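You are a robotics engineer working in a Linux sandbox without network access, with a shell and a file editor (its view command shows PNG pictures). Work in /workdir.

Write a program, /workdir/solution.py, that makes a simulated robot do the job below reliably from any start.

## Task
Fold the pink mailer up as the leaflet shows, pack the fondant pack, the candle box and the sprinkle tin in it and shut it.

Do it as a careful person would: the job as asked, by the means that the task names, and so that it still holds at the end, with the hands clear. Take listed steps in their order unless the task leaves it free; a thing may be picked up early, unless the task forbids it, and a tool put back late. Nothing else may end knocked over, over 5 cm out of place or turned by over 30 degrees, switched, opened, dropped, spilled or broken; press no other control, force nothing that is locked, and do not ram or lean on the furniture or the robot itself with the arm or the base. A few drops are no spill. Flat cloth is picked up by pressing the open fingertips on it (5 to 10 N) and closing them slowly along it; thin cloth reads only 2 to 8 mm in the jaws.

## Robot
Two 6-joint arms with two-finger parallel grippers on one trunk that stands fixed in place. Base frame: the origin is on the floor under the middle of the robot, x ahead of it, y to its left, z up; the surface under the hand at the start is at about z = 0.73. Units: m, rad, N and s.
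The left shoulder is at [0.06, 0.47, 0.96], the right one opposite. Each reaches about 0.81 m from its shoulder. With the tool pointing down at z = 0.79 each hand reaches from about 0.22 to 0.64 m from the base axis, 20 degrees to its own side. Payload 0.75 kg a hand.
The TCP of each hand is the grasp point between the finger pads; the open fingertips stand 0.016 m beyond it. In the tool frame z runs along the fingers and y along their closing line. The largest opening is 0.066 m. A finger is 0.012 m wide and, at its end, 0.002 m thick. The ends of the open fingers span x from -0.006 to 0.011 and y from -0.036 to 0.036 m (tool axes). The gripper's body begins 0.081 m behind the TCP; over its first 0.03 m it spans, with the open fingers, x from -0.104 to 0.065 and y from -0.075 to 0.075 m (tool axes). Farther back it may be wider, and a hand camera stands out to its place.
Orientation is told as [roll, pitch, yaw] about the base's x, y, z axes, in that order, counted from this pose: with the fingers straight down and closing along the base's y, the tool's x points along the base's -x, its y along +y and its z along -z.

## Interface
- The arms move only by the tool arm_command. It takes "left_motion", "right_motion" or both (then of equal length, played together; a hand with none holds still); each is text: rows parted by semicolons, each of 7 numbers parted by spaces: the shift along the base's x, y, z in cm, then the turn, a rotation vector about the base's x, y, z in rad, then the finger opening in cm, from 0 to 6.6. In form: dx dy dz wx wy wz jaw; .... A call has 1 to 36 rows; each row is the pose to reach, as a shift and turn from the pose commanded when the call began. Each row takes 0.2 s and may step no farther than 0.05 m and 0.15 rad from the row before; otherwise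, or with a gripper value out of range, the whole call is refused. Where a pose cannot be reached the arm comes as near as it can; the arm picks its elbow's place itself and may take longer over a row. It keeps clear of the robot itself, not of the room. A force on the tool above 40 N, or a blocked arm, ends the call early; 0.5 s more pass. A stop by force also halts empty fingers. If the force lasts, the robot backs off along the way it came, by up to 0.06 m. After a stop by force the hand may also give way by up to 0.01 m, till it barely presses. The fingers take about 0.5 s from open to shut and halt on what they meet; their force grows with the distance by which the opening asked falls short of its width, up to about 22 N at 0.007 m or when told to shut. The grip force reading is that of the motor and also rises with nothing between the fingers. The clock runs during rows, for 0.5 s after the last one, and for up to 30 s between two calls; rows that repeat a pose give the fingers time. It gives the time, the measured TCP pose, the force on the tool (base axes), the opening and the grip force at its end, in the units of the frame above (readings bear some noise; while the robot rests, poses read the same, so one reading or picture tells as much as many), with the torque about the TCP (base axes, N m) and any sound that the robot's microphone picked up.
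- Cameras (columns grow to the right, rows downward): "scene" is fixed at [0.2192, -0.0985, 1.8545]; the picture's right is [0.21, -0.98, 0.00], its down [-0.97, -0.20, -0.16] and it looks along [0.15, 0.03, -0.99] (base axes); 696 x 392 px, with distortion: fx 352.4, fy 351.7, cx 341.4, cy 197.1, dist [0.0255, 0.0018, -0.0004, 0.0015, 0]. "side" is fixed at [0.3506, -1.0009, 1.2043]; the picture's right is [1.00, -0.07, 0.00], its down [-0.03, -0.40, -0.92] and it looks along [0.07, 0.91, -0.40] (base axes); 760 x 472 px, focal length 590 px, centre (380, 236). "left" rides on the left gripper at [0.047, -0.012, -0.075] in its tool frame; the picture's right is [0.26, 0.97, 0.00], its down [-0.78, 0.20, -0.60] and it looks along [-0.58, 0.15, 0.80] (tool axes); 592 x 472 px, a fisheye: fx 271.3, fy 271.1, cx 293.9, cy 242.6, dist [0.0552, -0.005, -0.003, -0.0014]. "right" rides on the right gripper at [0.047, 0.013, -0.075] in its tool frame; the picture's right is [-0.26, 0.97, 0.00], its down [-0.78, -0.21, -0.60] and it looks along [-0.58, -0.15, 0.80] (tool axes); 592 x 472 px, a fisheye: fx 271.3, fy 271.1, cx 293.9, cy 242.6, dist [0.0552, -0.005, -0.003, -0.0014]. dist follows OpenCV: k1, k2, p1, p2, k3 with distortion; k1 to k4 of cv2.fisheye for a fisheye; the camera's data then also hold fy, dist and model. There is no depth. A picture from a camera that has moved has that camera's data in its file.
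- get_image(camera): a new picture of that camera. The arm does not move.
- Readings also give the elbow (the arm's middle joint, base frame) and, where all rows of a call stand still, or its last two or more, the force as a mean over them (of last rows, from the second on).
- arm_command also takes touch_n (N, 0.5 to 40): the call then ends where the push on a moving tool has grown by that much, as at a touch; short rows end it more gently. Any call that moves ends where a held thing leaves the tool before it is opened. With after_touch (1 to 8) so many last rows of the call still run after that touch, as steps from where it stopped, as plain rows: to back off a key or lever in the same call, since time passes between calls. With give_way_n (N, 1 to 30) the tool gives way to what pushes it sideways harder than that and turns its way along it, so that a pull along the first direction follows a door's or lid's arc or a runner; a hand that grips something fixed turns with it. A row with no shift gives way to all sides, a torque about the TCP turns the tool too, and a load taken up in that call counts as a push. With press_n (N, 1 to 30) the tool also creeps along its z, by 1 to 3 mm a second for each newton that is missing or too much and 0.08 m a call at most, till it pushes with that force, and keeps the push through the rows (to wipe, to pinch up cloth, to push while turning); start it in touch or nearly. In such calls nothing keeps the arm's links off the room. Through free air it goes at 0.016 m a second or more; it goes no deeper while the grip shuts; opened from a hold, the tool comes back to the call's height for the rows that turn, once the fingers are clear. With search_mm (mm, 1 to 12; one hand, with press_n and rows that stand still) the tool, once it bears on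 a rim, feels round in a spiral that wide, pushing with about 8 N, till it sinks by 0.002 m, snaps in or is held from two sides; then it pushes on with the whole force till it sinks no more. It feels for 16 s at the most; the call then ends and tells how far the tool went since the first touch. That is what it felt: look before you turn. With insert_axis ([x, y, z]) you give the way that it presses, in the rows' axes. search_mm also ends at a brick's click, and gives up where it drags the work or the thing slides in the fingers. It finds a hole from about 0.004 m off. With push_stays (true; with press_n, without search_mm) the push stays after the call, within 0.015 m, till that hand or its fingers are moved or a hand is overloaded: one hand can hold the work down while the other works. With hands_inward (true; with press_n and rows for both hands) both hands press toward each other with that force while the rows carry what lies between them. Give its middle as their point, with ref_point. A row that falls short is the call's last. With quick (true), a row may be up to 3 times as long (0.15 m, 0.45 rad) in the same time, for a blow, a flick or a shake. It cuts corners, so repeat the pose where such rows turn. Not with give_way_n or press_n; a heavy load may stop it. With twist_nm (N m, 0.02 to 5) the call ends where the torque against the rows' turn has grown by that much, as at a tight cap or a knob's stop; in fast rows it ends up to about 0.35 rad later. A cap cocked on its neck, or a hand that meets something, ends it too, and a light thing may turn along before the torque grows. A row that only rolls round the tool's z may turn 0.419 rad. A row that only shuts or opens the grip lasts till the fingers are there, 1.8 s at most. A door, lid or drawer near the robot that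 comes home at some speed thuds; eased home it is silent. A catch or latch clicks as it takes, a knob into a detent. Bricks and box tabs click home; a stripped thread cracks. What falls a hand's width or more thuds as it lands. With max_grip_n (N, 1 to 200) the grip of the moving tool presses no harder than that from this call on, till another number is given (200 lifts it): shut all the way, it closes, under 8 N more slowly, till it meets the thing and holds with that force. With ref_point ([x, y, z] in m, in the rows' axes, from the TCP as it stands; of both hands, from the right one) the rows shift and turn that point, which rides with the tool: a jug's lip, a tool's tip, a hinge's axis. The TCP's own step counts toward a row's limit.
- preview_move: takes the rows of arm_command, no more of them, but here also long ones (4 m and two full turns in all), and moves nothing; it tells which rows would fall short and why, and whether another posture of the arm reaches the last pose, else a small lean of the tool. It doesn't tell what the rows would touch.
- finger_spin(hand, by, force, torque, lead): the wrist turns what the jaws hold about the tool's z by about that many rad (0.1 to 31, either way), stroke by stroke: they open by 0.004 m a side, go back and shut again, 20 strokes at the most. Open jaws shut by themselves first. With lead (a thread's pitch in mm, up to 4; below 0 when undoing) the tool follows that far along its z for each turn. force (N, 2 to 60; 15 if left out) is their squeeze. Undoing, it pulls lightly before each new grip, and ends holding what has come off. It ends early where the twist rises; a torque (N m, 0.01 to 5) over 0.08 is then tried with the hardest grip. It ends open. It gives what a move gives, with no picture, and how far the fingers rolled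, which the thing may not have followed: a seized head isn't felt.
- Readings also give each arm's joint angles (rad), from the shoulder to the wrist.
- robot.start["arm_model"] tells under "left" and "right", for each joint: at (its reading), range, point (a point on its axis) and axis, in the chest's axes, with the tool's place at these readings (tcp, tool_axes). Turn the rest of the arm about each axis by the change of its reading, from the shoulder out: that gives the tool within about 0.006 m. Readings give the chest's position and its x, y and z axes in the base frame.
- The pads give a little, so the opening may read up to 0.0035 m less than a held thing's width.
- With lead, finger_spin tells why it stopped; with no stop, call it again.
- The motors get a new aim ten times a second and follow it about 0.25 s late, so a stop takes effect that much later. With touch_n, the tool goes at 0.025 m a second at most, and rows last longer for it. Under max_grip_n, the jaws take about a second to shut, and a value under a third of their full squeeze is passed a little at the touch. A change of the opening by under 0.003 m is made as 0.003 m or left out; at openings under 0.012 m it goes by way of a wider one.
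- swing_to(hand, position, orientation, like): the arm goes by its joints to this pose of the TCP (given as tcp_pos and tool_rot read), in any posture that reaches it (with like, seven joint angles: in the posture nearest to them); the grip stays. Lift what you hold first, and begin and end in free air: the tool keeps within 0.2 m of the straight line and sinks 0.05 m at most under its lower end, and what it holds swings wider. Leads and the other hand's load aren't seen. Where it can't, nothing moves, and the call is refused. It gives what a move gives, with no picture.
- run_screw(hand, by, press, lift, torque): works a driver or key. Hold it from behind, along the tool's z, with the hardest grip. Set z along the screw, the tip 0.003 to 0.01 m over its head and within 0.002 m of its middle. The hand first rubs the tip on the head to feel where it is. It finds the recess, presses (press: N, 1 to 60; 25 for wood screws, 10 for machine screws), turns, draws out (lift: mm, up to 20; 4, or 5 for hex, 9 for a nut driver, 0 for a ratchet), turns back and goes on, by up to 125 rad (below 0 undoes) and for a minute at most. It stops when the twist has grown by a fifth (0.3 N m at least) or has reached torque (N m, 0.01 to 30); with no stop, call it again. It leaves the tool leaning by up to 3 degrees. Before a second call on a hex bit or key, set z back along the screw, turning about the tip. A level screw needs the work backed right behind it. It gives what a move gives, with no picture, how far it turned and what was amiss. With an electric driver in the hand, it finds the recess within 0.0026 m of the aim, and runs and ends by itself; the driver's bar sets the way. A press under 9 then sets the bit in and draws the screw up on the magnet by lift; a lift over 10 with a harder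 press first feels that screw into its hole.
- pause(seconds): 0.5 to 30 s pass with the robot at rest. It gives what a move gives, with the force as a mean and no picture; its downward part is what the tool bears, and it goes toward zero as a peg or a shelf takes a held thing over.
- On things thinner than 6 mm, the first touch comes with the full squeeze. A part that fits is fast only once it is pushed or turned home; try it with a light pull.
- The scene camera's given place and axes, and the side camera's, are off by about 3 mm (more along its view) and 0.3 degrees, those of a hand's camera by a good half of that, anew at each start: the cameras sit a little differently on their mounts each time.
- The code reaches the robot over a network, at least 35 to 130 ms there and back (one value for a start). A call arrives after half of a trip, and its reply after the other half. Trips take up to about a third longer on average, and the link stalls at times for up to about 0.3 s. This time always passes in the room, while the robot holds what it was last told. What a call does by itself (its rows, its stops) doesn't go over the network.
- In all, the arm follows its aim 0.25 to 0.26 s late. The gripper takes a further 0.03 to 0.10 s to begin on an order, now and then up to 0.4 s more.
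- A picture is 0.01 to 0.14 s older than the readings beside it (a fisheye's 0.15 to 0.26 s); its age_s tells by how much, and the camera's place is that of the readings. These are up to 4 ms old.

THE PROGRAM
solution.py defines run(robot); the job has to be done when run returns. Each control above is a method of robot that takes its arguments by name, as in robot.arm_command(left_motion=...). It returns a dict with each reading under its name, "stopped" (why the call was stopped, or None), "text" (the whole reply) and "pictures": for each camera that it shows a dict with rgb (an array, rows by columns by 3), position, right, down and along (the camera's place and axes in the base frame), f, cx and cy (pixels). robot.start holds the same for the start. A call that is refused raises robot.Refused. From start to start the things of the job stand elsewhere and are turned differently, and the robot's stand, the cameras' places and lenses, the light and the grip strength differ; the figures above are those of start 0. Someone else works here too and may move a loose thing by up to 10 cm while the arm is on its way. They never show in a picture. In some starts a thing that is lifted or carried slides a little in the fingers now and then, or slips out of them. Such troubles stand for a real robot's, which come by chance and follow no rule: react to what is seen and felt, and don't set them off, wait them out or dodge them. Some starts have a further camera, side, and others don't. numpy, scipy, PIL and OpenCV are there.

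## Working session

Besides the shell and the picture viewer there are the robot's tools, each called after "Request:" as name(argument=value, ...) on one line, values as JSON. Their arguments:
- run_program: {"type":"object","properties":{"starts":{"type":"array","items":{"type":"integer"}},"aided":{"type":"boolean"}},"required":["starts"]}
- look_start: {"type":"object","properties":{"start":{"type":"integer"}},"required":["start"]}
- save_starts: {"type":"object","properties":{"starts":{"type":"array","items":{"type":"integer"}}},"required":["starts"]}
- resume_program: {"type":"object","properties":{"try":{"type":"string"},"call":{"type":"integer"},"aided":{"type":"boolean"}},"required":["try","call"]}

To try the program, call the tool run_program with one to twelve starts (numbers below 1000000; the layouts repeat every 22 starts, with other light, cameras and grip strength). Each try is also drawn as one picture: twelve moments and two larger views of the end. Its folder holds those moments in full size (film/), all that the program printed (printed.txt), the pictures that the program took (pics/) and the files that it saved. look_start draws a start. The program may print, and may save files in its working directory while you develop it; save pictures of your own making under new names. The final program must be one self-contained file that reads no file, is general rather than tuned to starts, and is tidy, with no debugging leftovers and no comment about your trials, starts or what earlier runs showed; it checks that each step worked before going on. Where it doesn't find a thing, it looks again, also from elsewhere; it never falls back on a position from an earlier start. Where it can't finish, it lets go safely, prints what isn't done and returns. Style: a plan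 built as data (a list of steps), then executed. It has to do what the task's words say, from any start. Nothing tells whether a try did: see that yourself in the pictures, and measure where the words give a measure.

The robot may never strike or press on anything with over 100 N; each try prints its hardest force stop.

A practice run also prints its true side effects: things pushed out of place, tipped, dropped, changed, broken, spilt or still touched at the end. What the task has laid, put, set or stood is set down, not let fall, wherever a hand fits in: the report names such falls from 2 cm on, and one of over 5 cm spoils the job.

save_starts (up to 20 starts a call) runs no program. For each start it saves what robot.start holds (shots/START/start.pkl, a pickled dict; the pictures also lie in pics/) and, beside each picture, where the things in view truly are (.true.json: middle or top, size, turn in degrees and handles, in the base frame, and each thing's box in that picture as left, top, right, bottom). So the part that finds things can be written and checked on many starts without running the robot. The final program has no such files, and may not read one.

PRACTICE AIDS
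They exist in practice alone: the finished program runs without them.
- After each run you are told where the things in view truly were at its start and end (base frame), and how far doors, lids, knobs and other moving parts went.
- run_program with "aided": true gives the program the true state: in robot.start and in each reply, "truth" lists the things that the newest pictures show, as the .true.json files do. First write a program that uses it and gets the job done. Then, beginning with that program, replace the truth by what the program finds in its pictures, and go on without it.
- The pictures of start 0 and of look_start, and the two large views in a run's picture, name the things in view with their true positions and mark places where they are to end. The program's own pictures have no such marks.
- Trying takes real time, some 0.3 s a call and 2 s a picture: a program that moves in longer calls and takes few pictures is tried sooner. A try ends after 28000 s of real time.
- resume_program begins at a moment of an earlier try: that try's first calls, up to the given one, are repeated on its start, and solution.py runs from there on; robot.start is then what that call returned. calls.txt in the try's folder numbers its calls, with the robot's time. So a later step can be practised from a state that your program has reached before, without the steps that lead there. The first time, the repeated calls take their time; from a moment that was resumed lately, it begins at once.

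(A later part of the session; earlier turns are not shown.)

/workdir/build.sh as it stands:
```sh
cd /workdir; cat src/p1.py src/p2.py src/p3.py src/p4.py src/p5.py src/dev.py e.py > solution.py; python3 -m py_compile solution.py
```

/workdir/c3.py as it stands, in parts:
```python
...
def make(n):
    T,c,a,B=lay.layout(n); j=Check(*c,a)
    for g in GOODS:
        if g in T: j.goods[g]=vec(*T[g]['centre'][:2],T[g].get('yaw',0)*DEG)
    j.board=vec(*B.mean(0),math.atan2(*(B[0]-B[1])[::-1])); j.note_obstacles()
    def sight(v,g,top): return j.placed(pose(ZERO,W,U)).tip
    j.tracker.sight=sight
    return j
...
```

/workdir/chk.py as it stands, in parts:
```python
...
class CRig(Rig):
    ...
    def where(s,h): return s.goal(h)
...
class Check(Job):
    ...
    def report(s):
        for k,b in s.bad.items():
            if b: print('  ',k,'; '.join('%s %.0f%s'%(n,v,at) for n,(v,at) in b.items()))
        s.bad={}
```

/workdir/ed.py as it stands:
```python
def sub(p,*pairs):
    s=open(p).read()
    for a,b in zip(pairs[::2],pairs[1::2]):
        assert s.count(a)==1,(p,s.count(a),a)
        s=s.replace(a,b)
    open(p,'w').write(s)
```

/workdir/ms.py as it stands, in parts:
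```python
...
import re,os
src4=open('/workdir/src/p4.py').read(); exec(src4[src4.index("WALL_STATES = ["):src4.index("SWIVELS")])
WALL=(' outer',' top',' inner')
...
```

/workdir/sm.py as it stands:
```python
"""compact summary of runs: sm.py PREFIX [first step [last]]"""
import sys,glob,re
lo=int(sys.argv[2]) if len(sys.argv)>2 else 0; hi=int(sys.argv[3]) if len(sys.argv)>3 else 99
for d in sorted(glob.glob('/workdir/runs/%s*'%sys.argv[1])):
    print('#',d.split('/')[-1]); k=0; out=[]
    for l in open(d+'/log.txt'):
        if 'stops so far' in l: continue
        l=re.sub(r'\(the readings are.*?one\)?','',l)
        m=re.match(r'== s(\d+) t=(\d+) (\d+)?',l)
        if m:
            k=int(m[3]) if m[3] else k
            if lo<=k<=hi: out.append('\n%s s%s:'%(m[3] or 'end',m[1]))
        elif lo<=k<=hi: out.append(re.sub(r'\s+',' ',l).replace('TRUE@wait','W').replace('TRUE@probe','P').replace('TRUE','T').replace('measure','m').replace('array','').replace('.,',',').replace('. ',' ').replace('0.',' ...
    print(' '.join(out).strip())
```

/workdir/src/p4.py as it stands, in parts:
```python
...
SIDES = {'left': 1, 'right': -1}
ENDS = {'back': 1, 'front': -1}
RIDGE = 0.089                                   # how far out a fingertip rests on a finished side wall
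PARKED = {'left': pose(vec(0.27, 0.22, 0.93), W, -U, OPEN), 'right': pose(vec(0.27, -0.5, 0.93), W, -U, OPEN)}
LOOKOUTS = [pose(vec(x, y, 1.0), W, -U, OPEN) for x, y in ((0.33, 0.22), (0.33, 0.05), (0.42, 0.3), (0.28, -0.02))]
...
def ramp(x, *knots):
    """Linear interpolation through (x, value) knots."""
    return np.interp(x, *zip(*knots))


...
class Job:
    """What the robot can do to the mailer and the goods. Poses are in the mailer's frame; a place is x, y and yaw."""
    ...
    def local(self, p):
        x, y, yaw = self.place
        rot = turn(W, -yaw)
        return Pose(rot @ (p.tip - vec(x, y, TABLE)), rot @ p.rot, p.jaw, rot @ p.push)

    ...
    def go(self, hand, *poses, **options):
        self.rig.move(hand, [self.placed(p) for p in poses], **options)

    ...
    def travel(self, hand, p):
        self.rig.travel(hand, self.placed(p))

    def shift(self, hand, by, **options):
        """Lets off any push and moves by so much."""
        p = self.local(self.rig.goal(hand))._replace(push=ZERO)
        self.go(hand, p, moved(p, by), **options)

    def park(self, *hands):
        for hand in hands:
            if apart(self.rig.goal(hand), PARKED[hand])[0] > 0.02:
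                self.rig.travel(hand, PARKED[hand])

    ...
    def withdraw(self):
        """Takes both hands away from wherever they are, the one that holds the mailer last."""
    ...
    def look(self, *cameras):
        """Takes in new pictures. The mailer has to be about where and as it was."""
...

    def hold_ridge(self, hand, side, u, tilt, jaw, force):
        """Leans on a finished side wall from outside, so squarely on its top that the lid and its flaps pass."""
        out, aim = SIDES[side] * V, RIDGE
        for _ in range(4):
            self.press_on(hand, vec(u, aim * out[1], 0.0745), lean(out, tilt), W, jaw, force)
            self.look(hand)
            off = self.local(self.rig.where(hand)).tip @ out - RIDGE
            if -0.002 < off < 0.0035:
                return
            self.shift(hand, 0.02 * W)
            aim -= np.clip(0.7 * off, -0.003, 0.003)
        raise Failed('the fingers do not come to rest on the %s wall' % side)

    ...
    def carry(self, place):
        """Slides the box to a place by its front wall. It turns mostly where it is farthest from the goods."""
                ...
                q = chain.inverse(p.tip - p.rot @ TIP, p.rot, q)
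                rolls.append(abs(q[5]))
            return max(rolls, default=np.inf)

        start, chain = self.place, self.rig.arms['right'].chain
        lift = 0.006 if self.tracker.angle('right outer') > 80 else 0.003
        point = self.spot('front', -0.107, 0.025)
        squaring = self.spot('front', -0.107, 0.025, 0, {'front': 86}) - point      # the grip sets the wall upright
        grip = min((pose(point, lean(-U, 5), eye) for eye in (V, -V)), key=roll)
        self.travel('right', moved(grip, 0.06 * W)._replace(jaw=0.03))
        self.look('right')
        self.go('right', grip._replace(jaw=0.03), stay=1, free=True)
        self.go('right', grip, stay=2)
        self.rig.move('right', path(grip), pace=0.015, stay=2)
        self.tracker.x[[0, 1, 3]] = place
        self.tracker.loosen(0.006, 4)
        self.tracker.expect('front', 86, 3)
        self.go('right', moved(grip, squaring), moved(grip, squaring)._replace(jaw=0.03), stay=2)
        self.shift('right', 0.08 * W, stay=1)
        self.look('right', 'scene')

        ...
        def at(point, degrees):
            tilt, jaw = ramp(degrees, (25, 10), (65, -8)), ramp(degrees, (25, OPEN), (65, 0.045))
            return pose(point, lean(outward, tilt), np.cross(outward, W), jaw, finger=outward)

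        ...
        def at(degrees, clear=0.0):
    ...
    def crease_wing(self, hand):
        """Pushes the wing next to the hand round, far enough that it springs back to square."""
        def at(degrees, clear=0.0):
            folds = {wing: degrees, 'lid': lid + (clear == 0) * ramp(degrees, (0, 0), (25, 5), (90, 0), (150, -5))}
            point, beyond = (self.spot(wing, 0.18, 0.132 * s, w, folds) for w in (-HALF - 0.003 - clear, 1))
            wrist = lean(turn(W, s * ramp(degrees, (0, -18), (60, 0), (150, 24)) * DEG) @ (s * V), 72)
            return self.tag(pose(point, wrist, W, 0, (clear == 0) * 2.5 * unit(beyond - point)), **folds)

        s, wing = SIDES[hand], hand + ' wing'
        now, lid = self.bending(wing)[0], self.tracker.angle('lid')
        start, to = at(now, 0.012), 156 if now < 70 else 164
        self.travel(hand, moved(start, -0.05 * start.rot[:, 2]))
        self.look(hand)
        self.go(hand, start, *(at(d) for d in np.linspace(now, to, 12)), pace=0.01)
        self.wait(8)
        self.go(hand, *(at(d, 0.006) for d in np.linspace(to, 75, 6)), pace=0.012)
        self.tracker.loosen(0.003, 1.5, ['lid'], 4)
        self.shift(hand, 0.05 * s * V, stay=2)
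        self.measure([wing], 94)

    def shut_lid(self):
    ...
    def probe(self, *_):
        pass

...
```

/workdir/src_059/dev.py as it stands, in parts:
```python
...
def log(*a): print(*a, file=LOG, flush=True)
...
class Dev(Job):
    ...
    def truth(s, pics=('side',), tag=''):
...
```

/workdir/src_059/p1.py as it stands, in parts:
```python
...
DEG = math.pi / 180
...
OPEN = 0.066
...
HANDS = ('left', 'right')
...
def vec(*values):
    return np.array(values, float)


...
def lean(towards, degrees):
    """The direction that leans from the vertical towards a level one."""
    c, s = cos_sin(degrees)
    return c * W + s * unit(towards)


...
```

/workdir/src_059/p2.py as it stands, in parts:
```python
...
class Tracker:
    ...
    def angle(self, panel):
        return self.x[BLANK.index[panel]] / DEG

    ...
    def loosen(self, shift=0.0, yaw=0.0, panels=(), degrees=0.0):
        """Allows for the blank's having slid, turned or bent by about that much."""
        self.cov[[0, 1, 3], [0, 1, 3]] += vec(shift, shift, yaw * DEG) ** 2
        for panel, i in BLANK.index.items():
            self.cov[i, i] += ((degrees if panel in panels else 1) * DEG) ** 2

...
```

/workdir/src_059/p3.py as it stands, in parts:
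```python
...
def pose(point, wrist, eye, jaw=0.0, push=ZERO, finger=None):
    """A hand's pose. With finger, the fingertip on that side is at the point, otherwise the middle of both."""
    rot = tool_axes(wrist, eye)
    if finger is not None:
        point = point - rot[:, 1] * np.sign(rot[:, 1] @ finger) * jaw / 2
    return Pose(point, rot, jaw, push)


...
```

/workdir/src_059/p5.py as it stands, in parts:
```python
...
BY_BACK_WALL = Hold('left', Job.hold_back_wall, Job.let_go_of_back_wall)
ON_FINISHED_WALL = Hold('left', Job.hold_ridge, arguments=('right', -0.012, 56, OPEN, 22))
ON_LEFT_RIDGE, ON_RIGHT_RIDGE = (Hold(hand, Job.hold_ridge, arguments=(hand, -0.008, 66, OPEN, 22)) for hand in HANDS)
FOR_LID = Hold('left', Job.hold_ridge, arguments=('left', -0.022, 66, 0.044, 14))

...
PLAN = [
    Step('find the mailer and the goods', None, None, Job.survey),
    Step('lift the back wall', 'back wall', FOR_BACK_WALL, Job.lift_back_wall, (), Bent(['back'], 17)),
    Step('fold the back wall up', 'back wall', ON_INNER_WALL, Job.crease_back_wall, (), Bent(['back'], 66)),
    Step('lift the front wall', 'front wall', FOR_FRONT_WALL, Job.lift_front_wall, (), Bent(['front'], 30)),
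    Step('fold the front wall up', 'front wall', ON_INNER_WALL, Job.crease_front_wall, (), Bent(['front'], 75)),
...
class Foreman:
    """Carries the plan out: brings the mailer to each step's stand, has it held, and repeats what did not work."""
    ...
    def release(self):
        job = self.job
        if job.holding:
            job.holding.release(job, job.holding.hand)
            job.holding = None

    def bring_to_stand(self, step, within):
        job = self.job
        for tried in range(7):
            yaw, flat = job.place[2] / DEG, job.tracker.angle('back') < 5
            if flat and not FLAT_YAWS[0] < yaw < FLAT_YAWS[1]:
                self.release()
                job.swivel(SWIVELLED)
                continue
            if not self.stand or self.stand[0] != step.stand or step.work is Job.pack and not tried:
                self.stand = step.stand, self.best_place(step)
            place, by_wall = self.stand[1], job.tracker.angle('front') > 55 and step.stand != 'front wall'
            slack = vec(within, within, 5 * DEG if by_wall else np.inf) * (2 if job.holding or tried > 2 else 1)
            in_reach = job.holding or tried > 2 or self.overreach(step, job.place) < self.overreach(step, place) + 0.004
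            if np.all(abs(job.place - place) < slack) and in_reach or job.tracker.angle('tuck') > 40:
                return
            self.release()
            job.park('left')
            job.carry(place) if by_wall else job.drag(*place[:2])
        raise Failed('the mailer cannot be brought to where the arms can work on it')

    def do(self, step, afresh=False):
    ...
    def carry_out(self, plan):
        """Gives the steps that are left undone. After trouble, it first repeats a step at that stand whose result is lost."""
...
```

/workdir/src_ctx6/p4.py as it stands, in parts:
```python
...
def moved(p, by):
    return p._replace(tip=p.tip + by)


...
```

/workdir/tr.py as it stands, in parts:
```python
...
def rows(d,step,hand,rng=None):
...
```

```bash
cd /workdir; cat runs/$(ls runs | tail -1)/log.txt | cut -c1-190 | head -70
```

```text
== s503 t=0 21 fold the left wing
   look l@505 164/42  lid 2/2 lw -5/-6
    l [ 63. 128. 118.] err [-4.8 -3.5 -4.5] F [15. -8. -8.] gap 0.0 grip 25.3
   TRUE@part (0.330 -0.175 -7) lbe=90 lo=90 lt=84 li=95 rfe=90 rbe=90 ro=90 rt=94 ri=86
    l [ 37. 128. 118.] err [-1.5 -2.  -2. ] F [13. -7. -8.] gap 0.0 grip 25.5
   TRUE@part (0.324 -0.171 -3) lw=9 cand IN[ 9. 30. 12.] yaw 0 tilt 0 fond IN[ 16. -33.  11.] yaw 0 tilt 0 spri IN[20. -3. 28.] yaw 34 tilt 0
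    l [ 20. 114. 118.] err [ 0.7 -1.1 -1.4] F [11. -6. -7.] gap 0.0 grip 25.0
   TRUE@part (0.314 -0.165 3) cand IN[10. 30. 12.] yaw 0 tilt 0 fond IN[ 15. -34.  12.] yaw 0 tilt 0 spri IN[20. -3. 29.] yaw 35 tilt 0
    l [ 16.  96. 121.] err [6.9 2.8 0.7] F [11. -5. -6.] gap 0.0 grip 24.6
   TRUE@part (0.309 -0.163 5) lid=7 lw=17 cand IN[10. 30. 12.] yaw 1 tilt 0 fond IN[ 16. -34.  12.] yaw 0 tilt 0 spri IN[20. -3. 29.] yaw 35 tilt 0
    l [ 30.  79. 124.] err [17.3 11.7  0.8] F [-3. 15.  5.] gap 0.0 grip 25.0
   TRUE@part (0.309 -0.163 5 tilt 1) lw=26
    l [ 60.  69. 127.] err [32.5 23.3  3.1] F [-4. 18.  6.] gap 0.0 grip 25.0
   TRUE@part (0.322 -0.171 -3 tilt 2) lw=44 cand IN[ 9. 30. 16.] yaw 1 tilt 2 fond IN[ 17. -34.  14.] yaw 0 tilt 2 spri IN[20. -4. 32.] yaw 35 tilt 2
    l [ 76.  68. 123.] err [37.2 29.7 -0.8] F [-8. 23.  7.] gap 0.0 grip 25.0
   TRUE@part (0.328 -0.175 -6 tilt 1) lid=3 lw=52 cand IN[ 9. 30. 13.] yaw 0 tilt 1 fond IN[ 16. -34.  12.] yaw 0 tilt 1 spri IN[19. -3. 30.] yaw 35 tilt 1
    l [ 53.  71. 124.] err [34.3 20.2  2.7] F [10. -3. -4.] gap 0.0 grip 25.4
   TRUE@part (0.321 -0.171 -2 tilt 2) lid=12 lw=42 cand IN[10. 29. 15.] yaw 0 tilt 2 fond IN[ 16. -33.  13.] yaw 0 tilt 2 spri IN[20. -3. 31.] yaw 35 tilt 2
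    l [ 21.  83. 120.] err [12.5  5.8 -1.3] F [ 8. -6. -7.] gap 0.0 grip 24.8
   TRUE@part (0.304 -0.163 7) lid=7 lw=29 cand IN[10. 30. 12.] yaw 0 tilt 0 fond IN[ 17. -34.  12.] yaw 0 tilt 0 spri IN[21. -4. 29.] yaw 35 tilt 0
    l [ 15. 107. 121.] err [ 1.6  1.7 -0.6] F [-8.  7.  5.] gap 0.0 grip 24.9
   TRUE@part lid=2 cand IN[ 9. 30. 12.] yaw 1 tilt 0 spri IN[20. -3. 28.] yaw 35 tilt 0
   FAILED@554 the mailer is not where it was ['measure:1877', 'measure:1019', 'doubt_state:994']
   TRUE front=90
STOP
```

```bash
cd /workdir; export OMP_NUM_THREADS=1; cat > t11.py <<'E'
import sys,glob,re
from tr import *
for d in sorted(glob.glob('/workdir/runs/%s*'%sys.argv[1])):
    o=[]
    for step,h in ((11,'left'),(15,'left'),(20,'right'),(21,'right'),(22,'left'),(23,'left')):
        R=[r for r in rows(d,step,h) if r[3][2]<-10]
        if R: o.append('%d:'%step+' '.join('%.0f,%.0f'%(abs(r[1][1]),r[1][2]) for r in ([R[0]]+[r for a,r in zip(R,R[1:]) if abs(r[1][1]-a[1][1])>1.5])[:4]))
    print(d[-8:].ljust(9),' | '.join(o))
E
python3 t11.py '05[89]'
```

```text
8_start0  11:86,79 89,80 91,80 | 15:91,80 | 20:85,83 91,81 | 21:91,81 | 22:85,80 88,81 86,81 | 23:86,81 89,81
8_start1  11:87,81 89,81 | 15:90,81 | 20:87,83 | 21:88,82 | 22:89,80 | 23:85,81 89,82 87,82
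_start10  11:85,80 90,80 | 15:90,81 | 20:85,82 91,82 | 21:91,82 | 22:84,81 87,82 100,55 91,81 | 23:86,83 93,82
_start12  11:86,77 91,78 | 15:91,79 | 20:86,82 91,81 | 21:91,81 | 22:89,79 | 23:90,80
_start13  11:86,77 90,78 | 15:93,78 | 20:85,82 91,81 | 21:90,80 | 22:90,81 | 23:87,82 92,80
_start16  11:86,82 88,82 | 15:89,81 | 20:85,82 89,82 | 21:88,82 | 22:89,81 | 23:89,82
_start19  11:85,82 89,81 | 15:90,79 | 20:86,82 | 21:86,82 | 22:88,80 90,80 | 23:85,83 90,82
_start20  11:87,81 | 15:90,79 | 20:85,82 92,81 | 21:91,81 | 22:89,80 | 23:89,81
_start21  11:87,80 | 15:80,78 | 20:86,82 91,81 | 21:91,81 | 22:89,80 | 23:88,82
8_start6  11:86,79 90,80 | 15:89,80 | 20:86,81 92,80 | 21:91,81 | 22:89,81 | 23:88,82
8_start7  11:85,79 88,80 | 15:82,79 | 20:85,82 91,81 | 21:91,82 | 22:85,81 87,81 98,53 92,79 | 23:85,80 90,81
8_start8  11:86,82 | 15:89,79 | 20:86,82 88,82 | 21:86,82 | 22:88,81 | 23:87,83
start112  11:85,78 89,80 | 15:90,80 | 20:86,82 91,81 | 21:90,81 | 22:89,80 | 23:88,81
start113  11:87,79 90,79 | 15:90,79 | 20:86,83 88,82 92,81 | 21:91,80 | 22:87,80 | 23:88,82
start114  11:85,79 90,80 | 15:91,79 | 20:85,82 92,80 | 21:91,80 94,79 90,79 101,80
start115  
start119  11:87,80 89,81 | 15:90,80 | 20:87,83 | 21:86,82 | 22:88,81 | 23:87,83
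start121  11:86,81 90,78 | 15:97,70 118,18 100,11 | 20:86,81 91,79 | 21:91,80 | 22:87,82 88,82 | 23:86,82 99,55 90,80
start124  11:85,78 87,81 92,79 | 15:90,80 | 20:89,80 | 21:91,81 | 22:89,83 | 23:89,83
start125  11:87,80 | 15:89,80 | 20:85,82 91,80 | 21:92,81 | 22:89,80 | 23:86,80 88,81
start126  11:86,81 89,81 | 15:90,80 | 20:89,83 | 21:90,84 | 22:88,82 | 23:86,83 91,81
start127  11:86,79 88,81 | 15:82,78 | 20:85,82 91,80 | 21:91,81 | 22:90,81 | 23:89,82
start128  11:87,77 91,78 | 15:92,79 | 20:86,81 91,81 | 21:91,82 | 22:86,79 91,79 | 23:86,80 89,81
start129  11:85,79 88,80 | 15:86,80 | 20:86,82 91,80 | 21:91,81 | 22:87,81 | 23:88,82
```

```bash
cd /workdir; export OMP_NUM_THREADS=1
python3 - <<'E'
from ed import sub
sub('src/p4.py','''RIDGE = 0.089                                   # how far out a fingertip rests on a finished side wall
''','',
'''    def hold_ridge(self, hand, side, u, tilt, jaw, force):
        """Leans on a finished side wall from outside, so squarely on its top that the lid and its flaps pass."""
        out, aim = SIDES[side] * V, RIDGE
''','''    def hold_ridge(self, hand, side, u, tilt, jaw=OPEN, force=22, limits=(0.081, 0.09)):
        """Leans on a finished side wall from outside, with the fingertips on its top between these limits of v."""
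        out, aim = SIDES[side] * V, np.mean(limits) + 0.002
''','''            off = self.local(self.rig.where(hand)).tip @ out - RIDGE
            if -0.002 < off < 0.0035:
                return
            self.shift(hand, 0.02 * W)
            aim -= np.clip(0.7 * off, -0.003, 0.003)
''','''            landed = self.local(self.rig.where(hand)).tip @ out
            if limits[0] < landed < limits[1]:
                return
            self.shift(hand, 0.02 * W)
            aim += np.clip(0.4 * (np.mean(limits) - landed), -0.003, 0.003)
''',
'''        grip = min((pose(point, lean(-U, 5), eye) for eye in (V, -V)), key=roll)
        self.travel('right', moved(grip, 0.06 * W)._replace(jaw=0.03))
        self.look('right')
        self.go('right', grip._replace(jaw=0.03), stay=1, free=True)
''','''        grip = min((pose(point, lean(-U, 5), eye) for eye in (V, -V)), key=roll)
        astride = pose(point, lean(-U, ramp(self.tracker.angle('tuck'), (30, 5), (60, 16))), grip.rot[:, 0], 0.03)  # clear of the tuck
        self.travel('right', moved(astride, 0.06 * W))
        self.look('right')
        self.go('right', astride, grip._replace(jaw=0.03), stay=1, free=True)
''','''        self.go('right', moved(grip, squaring), moved(grip, squaring)._replace(jaw=0.03), stay=2)
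''','''        self.go('right', moved(grip, squaring), moved(grip, squaring)._replace(jaw=0.03), moved(astride, squaring), stay=2)
''')
sub('src/p5.py',"arguments=('right', -0.012, 56, OPEN, 22))","arguments=('right', -0.012, 56))",
"arguments=(hand, -0.008, 66, OPEN, 22))","arguments=(hand, -0.008, 66))",
"arguments=('left', -0.022, 66, 0.044, 14))","arguments=('left', -0.022, 66, 0.044, 14, (0.0865, 0.092)))",
"job.tracker.angle('tuck') > 40:","job.tracker.angle('lid') > 20:")
E
grep -n RIDGE src/*.py chk.py
cat > c10.py <<'E'
from c3 import *
j=make(5); j.quick=True; f=Foreman(j)
for k,step in enumerate(PLAN[1:23],1):
    f.do(step)
    if k in (20,22):
      for pl in ((.302,-.162,8),(.36,-.2,-22)):
        f.release(); j.park(*HANDS); j.tracker.x[[0,1,3]]=pl[0],pl[1],(360+pl[2])*DEG
        j.bad={}; j.quick=False; Job.carry(j,vec(.335,-.175,353*DEG)); print(k,pl); j.report(); j.quick=True
E
T=1 python3 c10.py 2>&1 | tail -32| cut -c1-220
```

```text
src/p5.py:15:ON_LEFT_RIDGE, ON_RIGHT_RIDGE = (Hold(hand, Job.hold_ridge, arguments=(hand, -0.008, 66)) for hand in HANDS)
src/p5.py:54:    Step('fold the tuck flap', 'lid', ON_RIGHT_RIDGE, Job.crease_tuck, ('left',), Bent(['tuck'], 62)),
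src/p5.py:55:    Step('fold the left wing', 'lid', ON_RIGHT_RIDGE, Job.crease_wing, ('left',), Bent(['left wing'], 84)),
src/p5.py:56:    Step('fold the right wing', 'lid', ON_LEFT_RIDGE, Job.crease_wing, ('right',), Bent(['right wing'], 84)),
      travel crease_ear:491 r from 56 sr to 14 left back ear
      travel crease_ear:491 r from 39 left wing to 16 left front ear
      travel bring_to_stand:114 l from 14 right wing to 93 plate
      travel pack:741 l from 46 table to 13 front
      travel press_on:266 r from 40 plate to 10 right wing
      travel <module>:7 r from 10 right wing to 56 sr
      travel carry:365 r from 56 sr to 4 tuck
20 (0.302, -0.162, 8)
   carry:367 r plate-finger 0
   carry:368 r front/tip -1
   carry:369 r front/tip -1; tuck/wrist -1
   carry:373 r front/tip -1
      travel <module>:7 r from 4 tuck to 56 sr
      travel carry:365 r from 56 sr to 4 tuck
20 (0.36, -0.2, -22)
   carry:368 r front/tip -1
   carry:369 r front/tip -1
   carry:373 r front/tip -1
      travel press_on:266 r from 4 tuck to 10 right wing
      travel do:125 r from 10 right wing to 56 sr
      travel carry:365 r from 56 sr to 4 tuck
22 (0.302, -0.162, 8)
   carry:367 r plate-finger 0
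   carry:368 r front/tip -1
   carry:369 r front/tip -1; tuck/wrist -1; left wing/d405 -1
   carry:373 r front/tip -1
      travel <module>:7 r from 4 tuck to 56 sr
      travel carry:365 r from 56 sr to 4 tuck
22 (0.36, -0.2, -22)
   carry:368 r front/tip -1
   carry:369 r front/tip -1
   carry:373 r front/tip -1
```

```bash
cd /workdir; export OMP_NUM_THREADS=1; cat > e.py <<'E'
STATE = '059_start114/s503.pkl'
def script(j):
    j.boss.most = 4; j.watch = ('lid', 'left wing', 'tuck'); j.said = {}
    log('undone', [s.name for s in j.boss.carry_out(PLAN[21:])]); j.withdraw(); j.truth(('side', 'scene'))
E
bash build.sh
```

```text
(no output)
```

Request:
resume_program(try="059_start114", call=503, aided=true)

```text
start 114: the program ran to its end; ended at 1379 s after 122 calls; force stops 0; side effects: none; picture: runs/066_start114/film.png
truly, at the start (base frame, m): pink mailer middle [0.371, -0.265, 0.731], turned -89.0 degrees; fondant pack middle [0.588, 0.151, 0.746], turned 8.0 degrees; pink mailer inside top [0.375, -0.265, 0.733], turned -89.0 degrees; candle box middle [0.568, 0.239, 0.746], turned 17.0 degrees; sprinkle tin middle [0.609, 0.063, 0.746], turned 13.0 degrees; pink mailer back wall middle [0.467, -0.263, 0.731], turned to 0.0 degrees (shut 90.0, open 0.0); pink mailer right back ear middle [0.468, -0.379, 0.731], turned to 0.0 degrees (shut 90.0, open 0.0); pink mailer right outer wall middle [0.374, -0.395, 0.731], turned to 0.0 degrees (shut 90.0, open 0.0); pink mailer lid middle [0.561, -0.261, 0.731], turned to 0.0 degrees (shut 90.0, open 0.0); pink mailer front wall middle [0.276, -0.267, 0.731], turned to -0.0 degrees (shut 90.0, open 0.0); pink mailer left back ear middle [0.463, -0.147, 0.731], turned to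 0.0 degrees (shut 90.0, open 0.0); pink mailer right wall top middle [0.375, -0.435, 0.731], turned to 0.0 degrees (shut 90.0, open 0.0); pink mailer right lid wing middle [0.563, -0.37, 0.731], turned to 0.0 degrees (shut 90.0, open 0.0); pink mailer left outer wall middle [0.369, -0.135, 0.731], turned to -0.0 degrees (shut 90.0, open 0.0); pink mailer right front ear middle [0.28, -0.383, 0.731], turned to 0.0 degrees (shut 90.0, open 0.0); goods board middle [0.588, 0.151, 0.734], turned 13.0 degrees
truly, at the end (base frame, m): pink mailer right wall top middle [0.319, -0.257, 0.804], turned to 93.8 degrees (shut 90.0, open 0.0); pink mailer right outer wall middle [0.319, -0.26, 0.768], turned to 89.6 degrees (shut 90.0, open 0.0); pink mailer right inner wall middle [0.32, -0.253, 0.768], turned to 85.6 degrees (shut 90.0, open 0.0); pink mailer right lid wing middle [0.322, -0.247, 0.775], turned to 95.4 degrees (shut 90.0, open 0.0); pink mailer left wall top middle [0.342, -0.078, 0.804], turned to 93.9 degrees (shut 90.0, open 0.0); pink mailer left outer wall middle [0.343, -0.075, 0.768], turned to 89.6 degrees (shut 90.0, open 0.0); pink mailer left inner wall middle [0.342, -0.082, 0.768], turned to 85.5 degrees (shut 90.0, open 0.0); pink mailer left lid wing middle [0.342, -0.088, 0.775], turned to 92.1 degrees (shut 90.0, open 0.0); pink mailer lid middle [0.331, -0.168, 0.802], turned to 91.1 degrees (shut 90.0, open 0.0); pink mailer tuck flap middle [0.275, -0.161, 0.767], turned to 88.6 degrees (shut 90.0, open 0.0); pink mailer front wall middle [0.272, -0.16, 0.768], turned to 89.3 degrees (shut 90.0, open 0.0); goods board middle [0.59, 0.15, 0.734], turned 13.0 degrees; pink mailer back wall middle [0.388, -0.175, 0.768], turned to 91.0 degrees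 (shut 90.0, open 0.0)
truly, parts that move: pink mailer back wall turns from 90 (shut) to 0 (open) degrees: 0 at the start, 0 to 91 on the way, 91 at the end; pink mailer right back ear turns from 90 (shut) to 0 (open) degrees: 0 at the start, 0 to 90 on the way, 89.5 at the end; pink mailer right outer wall turns from 90 (shut) to 0 (open) degrees: 0 at the start, 0 to 90.3 on the way, 89.6 at the end; pink mailer lid turns from 90 (shut) to 0 (open) degrees: 0 at the start, -3.3 to 91.3 on the way, 91.1 at the end; pink mailer front wall turns from 90 (shut) to 0 (open) degrees: -0 at the start, -0 to 89.5 on the way, 89.3 at the end; pink mailer left back ear turns from 90 (shut) to 0 (open) degrees: 0 at the start, 0 to 89.6 on the way, 89.6 at the end; pink mailer right wall top turns from 90 (shut) to 0 (open) degrees: 0 at the start, 0 to 94.9 on the way, 93.8 at the end; pink mailer right lid wing turns from 90 (shut) to 0 (open) degrees: 0 at the start, -1.2 to 161 on the way, 95.4 at the end
fold the left wing: the mailer is not where it was
```

```bash
cd /workdir; cat runs/$(ls runs | tail -1)/log.txt | cut -c1-190 | head -70
```

```text
== s503 t=0 21 fold the left wing
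   look l@505 165/39  lid 2/2 lw -5/-6
   TRUE@wait (0.329 -0.176 -7 tilt 1) back=90 lbe=90 lw=53 lo=90 lt=84 li=95 ro=90 rt=93 ri=86
   FAILED@516 the mailer is not where it was ['measure:1877', 'measure:1018', 'doubt_state:993']
   TRUE (0.302 -0.162 8) front=90 lw=29 rfe=90 cand IN[ 9. 30. 12.] yaw 1 tilt 0 fond IN[ 16. -34.  11.] yaw 0 tilt 0 spri IN[20. -3. 28.] yaw 35 tilt 0
   find@529   tuck 81/79 lw 30/29
== s536 t=1186 21 fold the left wing
   carry [ 335. -175.  353.]
   look r@538 95/7  lid 2/2 tuck 80/79 lw 30/29
   look r+s@545 294/17  lid 1/0 tuck 80/82 lw 30/29
   TRUE (0.334 -0.173 -7) tuck=82 cand IN[ 9. 30. 11.] yaw 0 tilt 0 fond IN[ 16. -33.  11.] yaw -1 tilt 0 spri IN[19. -3. 28.] yaw 35 tilt 0
   look r@549 156/2  lid 1/0 tuck 80/82
   look r@552 100/3  lid 1/0 tuck 80/82
   look l@554 94/34  lid 1/0 tuck 81/82 lw 29/29
   TRUE@wait lw=155
   measure@562   lw 92/83
   TRUE lw=83
== s563 t=1240 22 fold the right wing
   look l@567 139/22  lid -2/-1 tuck 81/82 lw 91/83
   look l@570 102/7  lid -1/-1 tuck 81/82 lw 90/89
   look r@572 157/31  lid -1/-1 tuck 81/82 lw 90/89
   TRUE@wait lw=90 lt=94 li=86 rw=161
   measure@580   lw 91/90 rw 94/96
   TRUE lfe=90 rw=96
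== s581 t=1286 23 shut the lid
   look l@585 156/24  lid -1/-1 tuck 81/82 lw 91/90
   look l@588 105/19  lid -1/-1 tuck 81/82 lw 91/90
   look r@590 97/3  lid -1/-1 tuck 81/82 lw 90/90
   TRUE@probe lid=44 tuck=115
   TRUE@probe lid=66 lw=94
   TRUE@wait lid=91 tuck=88
   measure@606   lid 92/91 tuck 88/88 lw 91/92
== s607 t=1338 24 see that it stays shut
undone []
== s625 t=1379 end
```

```bash
cd /workdir; export OMP_NUM_THREADS=1
python3 - <<'E'
from ed import sub
sub('src/p4.py','''        self.go(hand, *(at(d, 0.006) for d in np.linspace(to, 75, 6)), pace=0.012)
        self.tracker.loosen(0.003, 1.5, ['lid'], 4)
''','''        self.go(hand, *(at(d, 0.006) for d in np.linspace(to, 75, 6)), pace=0.012)
        self.probe()
        self.go(hand, *(at(d) for d in (90, 105, 118)), *(at(d, 0.003) for d in (105, 90, 70)), pace=0.006)     # lest it overshot
        self.tracker.loosen(0.003, 1.5, ['lid'], 4)
''')
E
cat > e.py <<'E'
STATE = '059_start114/s503.pkl'
def script(j):
    j.boss.most = 4; j.said = {}
    log('undone', [s.name for s in j.boss.carry_out(PLAN[21:23])]); j.truth(('side', 'scene'))
E
bash build.sh
```

```text
(no output)
```

Request:
resume_program(try="059_start114", call=503, aided=true)

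```text
start 114: the program ran to its end; ended at 1304 s after 86 calls; force stops 0; side effects: kit box left roll is still touched; picture: runs/067_start114/film.png
truly, at the start (base frame, m): pink mailer middle [0.371, -0.265, 0.731], turned -89.0 degrees; fondant pack middle [0.588, 0.151, 0.746], turned 8.0 degrees; pink mailer inside top [0.375, -0.265, 0.733], turned -89.0 degrees; candle box middle [0.568, 0.239, 0.746], turned 17.0 degrees; sprinkle tin middle [0.609, 0.063, 0.746], turned 13.0 degrees; pink mailer back wall middle [0.467, -0.263, 0.731], turned to 0.0 degrees (shut 90.0, open 0.0); pink mailer right back ear middle [0.468, -0.379, 0.731], turned to 0.0 degrees (shut 90.0, open 0.0); pink mailer right outer wall middle [0.374, -0.395, 0.731], turned to 0.0 degrees (shut 90.0, open 0.0); pink mailer lid middle [0.561, -0.261, 0.731], turned to 0.0 degrees (shut 90.0, open 0.0); pink mailer front wall middle [0.276, -0.267, 0.731], turned to -0.0 degrees (shut 90.0, open 0.0); pink mailer left back ear middle [0.463, -0.147, 0.731], turned to 0.0 degrees (shut 90.0, open 0.0); pink mailer right wall top middle [0.375, -0.435, 0.731], turned to 0.0 degrees (shut 90.0, open 0.0); pink mailer right lid wing middle [0.563, -0.37, 0.731], turned to 0.0 degrees (shut 90.0, open 0.0); pink mailer left outer wall middle [0.369, -0.135, 0.731], turned to -0.0 degrees (shut 90.0, open 0.0); pink mailer right front ear middle [0.28, -0.383, 0.731], turned to 0.0 degrees (shut 90.0, open 0.0); goods board middle [0.588, 0.151, 0.734], turned 13.0 degrees
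truly, at the end (base frame, m): pink mailer middle [0.332, -0.176, 0.731], turned -97.0 degrees; fondant pack middle [0.343, -0.211, 0.741], turned -7.0 degrees; pink mailer inside top [0.335, -0.176, 0.733], turned -97.0 degrees; candle box middle [0.344, -0.147, 0.741], turned -7.0 degrees; sprinkle tin middle [0.35, -0.181, 0.758], turned 28.0 degrees; pink mailer left wall top middle [0.343, -0.086, 0.804], turned to 94.8 degrees (shut 90.0, open 0.0); pink mailer left outer wall middle [0.343, -0.083, 0.768], turned to 89.8 degrees (shut 90.0, open 0.0); pink mailer left inner wall middle [0.343, -0.089, 0.768], turned to 85.5 degrees (shut 90.0, open 0.0); pink mailer left front ear middle [0.31, -0.082, 0.767], turned to 89.5 degrees (shut 90.0, open 0.0); pink mailer left lid wing middle [0.376, -0.1, 0.863], turned to 92.7 degrees (shut 90.0, open 0.0); pink mailer right lid wing middle [0.355, -0.26, 0.863], turned to 93.6 degrees (shut 90.0, open 0.0); pink mailer right wall top middle [0.32, -0.265, 0.804], turned to 93.6 degrees (shut 90.0, open 0.0); pink mailer right outer wall middle [0.32, -0.268, 0.768], turned to 89.6 degrees (shut 90.0, open 0.0); pink mailer front wall middle [0.273, -0.168, 0.768], turned to 89.5 degrees (shut 90.0, open 0.0); pink mailer right inner wall middle [0.321, -0.261, 0.768], turned to 85.9 degrees (shut 90.0, open 0.0); pink mailer back wall middle [0.39, -0.183, 0.768], turned to 89.4 degrees (shut 90.0, open 0.0)
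truly, parts that move: pink mailer back wall turns from 90 (shut) to 0 (open) degrees: 0 at the start, 0 to 91 on the way, 89.4 at the end; pink mailer right back ear turns from 90 (shut) to 0 (open) degrees: 0 at the start, 0 to 90 on the way, 89.8 at the end; pink mailer right outer wall turns from 90 (shut) to 0 (open) degrees: 0 at the start, 0 to 90.3 on the way, 89.6 at the end; pink mailer lid turns from 90 (shut) to 0 (open) degrees: 0 at the start, -2.8 to 3.2 on the way, -2.7 at the end; pink mailer front wall turns from 90 (shut) to 0 (open) degrees: -0 at the start, -0 to 89.5 on the way, 89.5 at the end; pink mailer left back ear turns from 90 (shut) to 0 (open) degrees: 0 at the start, 0 to 89.5 on the way, 89.5 at the end; pink mailer right wall top turns from 90 (shut) to 0 (open) degrees: 0 at the start, 0 to 94.6 on the way, 93.6 at the end; pink mailer right lid wing turns from 90 (shut) to 0 (open) degrees: 0 at the start, -1.2 to 157.8 on the way, 93.6 at the end
fold the left wing: the mailer is not where it was
```

```bash
cd /workdir; cat runs/$(ls runs | tail -1)/log.txt | cut -c1-190 | head -70
```

```text
== s503 t=0 21 fold the left wing
   TRUE@wait (0.329 -0.176 -7 tilt 1) back=90 lbe=90 lw=53 lo=90 lt=84 li=95 ro=90 rt=93 ri=86
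   TRUE@probe (0.302 -0.162 9) lw=29 rfe=90 cand IN[10. 30. 12.] yaw 0 tilt 0 fond IN[ 16. -34.  11.] yaw -1 tilt 0 spri IN[20. -3. 28.] yaw 35 tilt 0
   FAILED@518 the mailer is not where it was ['measure:1879', 'measure:1018', 'doubt_state:993']
   TRUE front=90
== s538 t=1190 21 fold the left wing
   carry [ 335. -175.  353.]
   TRUE (0.332 -0.174 -7) tuck=79 cand IN[ 9. 30. 11.] yaw 0 tilt 0 fond IN[ 15. -34.  11.] yaw -1 tilt 0 spri IN[19. -3. 28.] yaw 35 tilt 0
   TRUE@wait lw=156
   TRUE@probe lfe=90 lw=93
   measure@566   lw 94/93
== s567 t=1249 22 fold the right wing
   TRUE@wait lt=95 li=86 rw=158
   TRUE@probe rw=94
   measure@586   rw 92/94
undone []
== s589 t=1298 end
```

```bash
cd /workdir; export OMP_NUM_THREADS=1; for r in 058 059; do python3 sm.py $r 23 24 | sed -E 's/(cand|fond|spri) IN\[[^]]*\] yaw -?[0-9]+ tilt [0-9]+//g; s/look [^;]*;//g; s/ +/ /g' | tr '\n' ' ' | sed 's/# /\n/g' | cut -c1-420; done; python3 tr.py 059_start127 23 right 591 660 | tail -22
```

```text
058_start0 23 s557: P (.335 -.169 -7) lid=46 tuck=114 ; P lid=65; W lid=91 tuck=89; W ; m@587 lid 91/91;  24 s588: undone [];  end s606: 
058_start1 23 s589: P lid=44 tuck=117 lt=95 li=86; P lid=62 tuck=125; W lid=91 tuck=89; m@620 lid 88/90;  24 s621: undone [];  end s639: 
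058_start10 23 s584: P lid=45 tuck=114; P lid=67 tuck=109; W lid=91 tuck=88; m@621 lid 104/91;  24 s622: undone [];  end s640: 
058_start12 23 s537: P lid=46 tuck=114; P lid=67; W lid=91 tuck=88; m@561 lid 89/91;  24 s562: undone [];  end s580: 
058_start13 23 s567: P lid=45 tuck=115 lt=94 li=86; P lid=66; W lid=91 tuck=88; m@604 lid 89/91;  24 s605: m@612 lid 89/91; undone [];  end s623: 
058_start16 23 s552: P lid=44 tuck=117 ; P lid=65 tuck=111; W lid=91 tuck=89; m@577 lid 92/91;  24 s578: m@585 lid 89/91; undone [];  end s596: 
058_start19 23 s667: TEXT 685 stopped in row 19 (right hand): the held thing left the tool; the commanded pose is now the md one; P lid=43 tuck=114 lt=89; P (.339 -.183 -6) lid=61 tuck=107 ; W (.334 -.185 -7) lid=86 tuck=94 ; W lid=77 tuck=100; m@698 lid 78/77; FAILED@698 the card is not bent far enough [];  23 s700: W lid=91 tuck=88; m@714 lid 90/91; T li=91;  24 s715: undone [];  end s732: 
058_start20 23 s587: P lid=44 tuck=114; P lid=65 tuck=109; W lid=90 tuck=89; m@612 lid 104/90;  24 s613: m@620 lid 88/90; undone [];  end s631: 
058_start21 23 s526: P lid=44 tuck=115; P lid=66; W lid=91 tuck=88; m@551 lid 103/91;  24 s552: undone [];  end s570: 
058_start6 23 s577: P lid=45 tuck=114 ; P lid=65; W lid=91 tuck=89; m@602 lid 89/91;  24 s603: m@610 lid 89/91; undone [];  end s621: 
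058_start7 23 s597: TEXT 620 stopped in row 20 (right hand): the held thing left the tool; the commanded pose is now the md one; P lid=47 tuck=111; P lid=60; W (.338 -.180 -10) lid=86 tuck=94 ; W lid=78 tuck=100; m@636 lid 78/78; FAILED@636 the card is not bent far enough [];  23 s638: W lid=91 tuck=88; m@655 lid 89/91;  24 s656: undone [];  end s673: 
058_start8 23 s557: P (.328 -.176 -6) lid=44 tuck=114 ; P lid=63; W lid=89 tuck=91 ; W lid=79 tuck=99; m@583 lid 80/79 tuck 90/99; FAILED@583 the card is not bent far enough [];  23 s585: W lid=91 tuck=88; m@602 lid 90/91;  24 s603: undone [];  end s621: 

059_start112 23 s541: P lid=44 tuck=115; P lid=63; W lid=91 tuck=88; m@566 lid 89/91;  24 s567: m@574 lid 89/91; undone [];  end s585: 
059_start113 23 s555: P (.329 -.178 -9) lid=44 tuck=114 ; P lid=64; W lid=91 tuck=88; m@580 lid 89/91;  24 s581: undone [];  end s599: 
059_start114  
059_start115  
059_start119 23 s555: P lid=45 tuck=115 lt=85 li=94; P lid=66 tuck=111; W lid=91 tuck=88; m@586 lid 90/91;  24 s587: undone [];  end s605: 
059_start121 23 s630: P (.333 -.175 -6) lid=45 tuck=114 ; P lid=67; W lid=91 tuck=88; m@672 lid 89/91;  24 s673: undone [];  end s691: 
059_start124 23 s578: P lid=44 tuck=114; P lid=65; W lid=91 tuck=88; m@604 lid 92/91;  24 s605: undone [];  end s623: 
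059_start125 23 s599: P lid=45 tuck=114 lt=91 li=88; P lid=67 tuck=109; W lid=91 tuck=88; m@630 lid 91/91;  24 s631: undone [];  end s649: 
059_start126 23 s571: P lid=44 tuck=114 lt=88 li=92; P lid=65; W lid=91 tuck=88; m@602 lid 91/91;  24 s603: m@610 lid 89/91; undone [];  end s621: 
059_start127 23 s592: TEXT 603 stopped in row 20 (right hand): the held thing left the tool; the commanded pose is now the md one; P lid=48 tuck=111; P lid=62; W (.321 -.177 -8) lid=89 tuck=91 ; m@619 lid 89/89; T lid=78 tuck=99;  24 s620: FAILED@627 the card is not bent far enough [];  23 s629: W lid=91 tuck=88; m@651 lid 90/91;  24 s652: undone [];  end s669: 
059_start128 23 s577: P lid=43 tuck=115; P lid=64; W lid=91 tuck=88; m@608 lid 91/91;  24 s609: m@616 lid 89/91; undone [];  end s627: 
059_start129 23 s585: P lid=44 tuck=114; P lid=65; W lid=91 tuck=88; m@616 lid 92/91;  24 s617: m@624 lid 88/91; T (.331 -.183 -8); undone [];  end s635: 
  602 [ 48. -30. 185.] err [-0.5  0.1 -0.6] push [0. 0. 0.] F [13.  9. -1.] gap 60
  603 [-19. -30. 126.] err [-3.5  0.4  1.1] push [0. 0. 0.] F [-1. -1.  2.] gap 37
  605 [-27. -27. 103.] err [1.1 2.9 5.8] push [0. 0. 0.] F [-1. -2.  4.] gap 38
  607 [-50. -29.  81.] err [1.  1.4 4.1] push [ 0.  0. -4.] F [2. 2. 5.] gap 66
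  608 [-52. -32.  76.] err [-1.5 -1.6 -1.1] push [  0.   0. -10.] F [3. 3. 4.] gap 66
  611 [-49. -26. 216.] err [1.4 4.  8.8] push [0. 0. 0.] F [-0. -2. -5.] gap 66
  621 [-45. -21. 222.] err [ 1.7  6.3 13.2] push [0. 0. 0.] F [ 1.  1. -1.] gap 66
  623 [  19. -228.  165.] err [-19.2  49.1  -5. ] push [0. 0. 0.] F [ 1. -0.  2.] gap 66
  624 [  41. -273.  177.] err [2.7 4.  6.6] push [0. 0. 0.] F [3. 0. 2.] gap 66
  630 [ -16. -324.  206.] err [-0.2  3.   5.7] push [0. 0. 0.] F [ 6. -1.  2.] gap 66
  636 [-45. -27. 154.] err [5.5 2.5 3.9] push [0. 0. 0.] F [-4. -8. -0.] gap 66
  638 [-49. -32. 100.] err [ 1.6 -2.3  0.2] push [0. 0. 0.] F [-0.  1.  3.] gap 66
  639 [-48. -29. 101.] err [2.1 0.6 1.3] push [0. 0. 0.] F [-4. -8.  1.] gap 66
  640 [-48. -29. 103.] err [2.1 1.4 3.5] push [0. 0. 0.] F [ 5.  7. -3.] gap 66
  641 [-50. -30.  99.] err [ 0.2 -0.  -0.8] push [0. 0. 0.] F [ 1. -1.  2.] gap 66
  642 [-53. -32.  74.] err [-0.2 -1.7 -0.7] push [ 0.  0. -4.] F [2. 1. 4.] gap 66
  643 [-53. -32.  73.] err [-0.1 -1.8 -1.9] push [  0.   0. -10.] F [ 3.  1. 11.] gap 66
  646 [-52. -28. 207.] err [1.  2.  2.2] push [0. 0. 0.] F [-1. -1. -6.] gap 66
  647 [-52. -27. 208.] err [1.1 2.8 3.2] push [0. 0. 0.] F [ 1.  0. -5.] gap 66
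  653 [-50. -25. 207.] err [1.6 3.8 4.7] push [0. 0. 0.] F [ 1.  1. -4.] gap 66
  655 [  19. -233.  160.] err [-18.9  44.5  -9.5] push [0. 0. 0.] F [2. 1. 2.] gap 66
  656 [  39. -276.  172.] err [1.2 1.7 1.9] push [0. 0. 0.] F [2. 0. 2.] gap 66
```

```bash
cd /workdir && ls && cat e_full.py && cat build.sh && cat final.py && wc -l src/*
```

```text
__pycache__
an1.py
an2.py
an3.py
build.sh
build0.sh
build1.sh
c1.py
c10.py
c2.py
c3.py
c4.py
c5.py
c6.py
c7.py
c8.py
c9.py
camlib.py
chk.py
crop.py
e.py
e_full.py
ed.py
feas.py
film.py
final.py
fit0.py
fp.py
g1.py
g2.py
kin.py
last.sh
lay.py
lib0.py
lib1.py
lib2.py
log.txt
mock.py
model.py
mont.py
ms.py
o1.txt
o2.py
o2.txt
o3.py
o4.py
o_b.txt
o_f.txt
o_q1.txt
o_q2.txt
off.py
opt.py
opt_ear.py
ov.py
pics
pk.py
rec.pkl
runs
shots
sm.py
solution.py
src
src_058
src_059
src_ctx10
src_ctx6
src_ctx8
src_ctx9
start0
t1.py
t10.py
t11.py
t2.py
t3.py
t4.pkl
t4.py
t5.py
t6.py
t7.py
t8.py
t9.py
top.py
tr.py
v
STATE = None
def script(j):
    j.boss.most = 7
    log('undone', [s.name for s in j.boss.carry_out(PLAN)]); j.withdraw(); j.truth(('side', 'scene'))
cd /workdir; cat src/p1.py src/p2.py src/p3.py src/p4.py src/p5.py src/dev.py e.py > solution.py; python3 -m py_compile solution.py
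"""builds the final solution.py from src/p1..p5, without the development hooks"""
import re,py_compile,sys
s=''.join(open('/workdir/src/p%d.py'%k).read() for k in range(1,6))
s=s.replace('''
    def probe(self, *_):
        pass

    def tag(self, p, **folds):
        return p
''','')
s=re.sub(r'^.*# DEV\n|^ *self\.probe\(\w*\)\n','',s,flags=re.M)
while 'self.tag(' in s:
    i=s.index('self.tag('); j=i+9; depth=0; cut=None
    while depth>=0:
        depth+=(s[j] in '([{')-(s[j] in ')]}')
        if depth==0 and s[j]==',' and cut is None: cut=j
        j+=1
    s=s[:i]+s[i+9:cut]+s[j:]
assert not re.search(r'probe\(|\btag\b|DEV',s)
out=sys.argv[1] if len(sys.argv)>1 else '/workdir/solution.py'
open(out,'w').write(s); py_compile.compile(out,doraise=True); print(len(s.splitlines()),'lines, longest',max(map(len,s.splitlines())))
   124 src/dev.py
   243 src/p1.py
   293 src/p2.py
   264 src/p3.py
   841 src/p4.py
   370 src/p4_old1.txt
   158 src/p5.py
  2293 total
```

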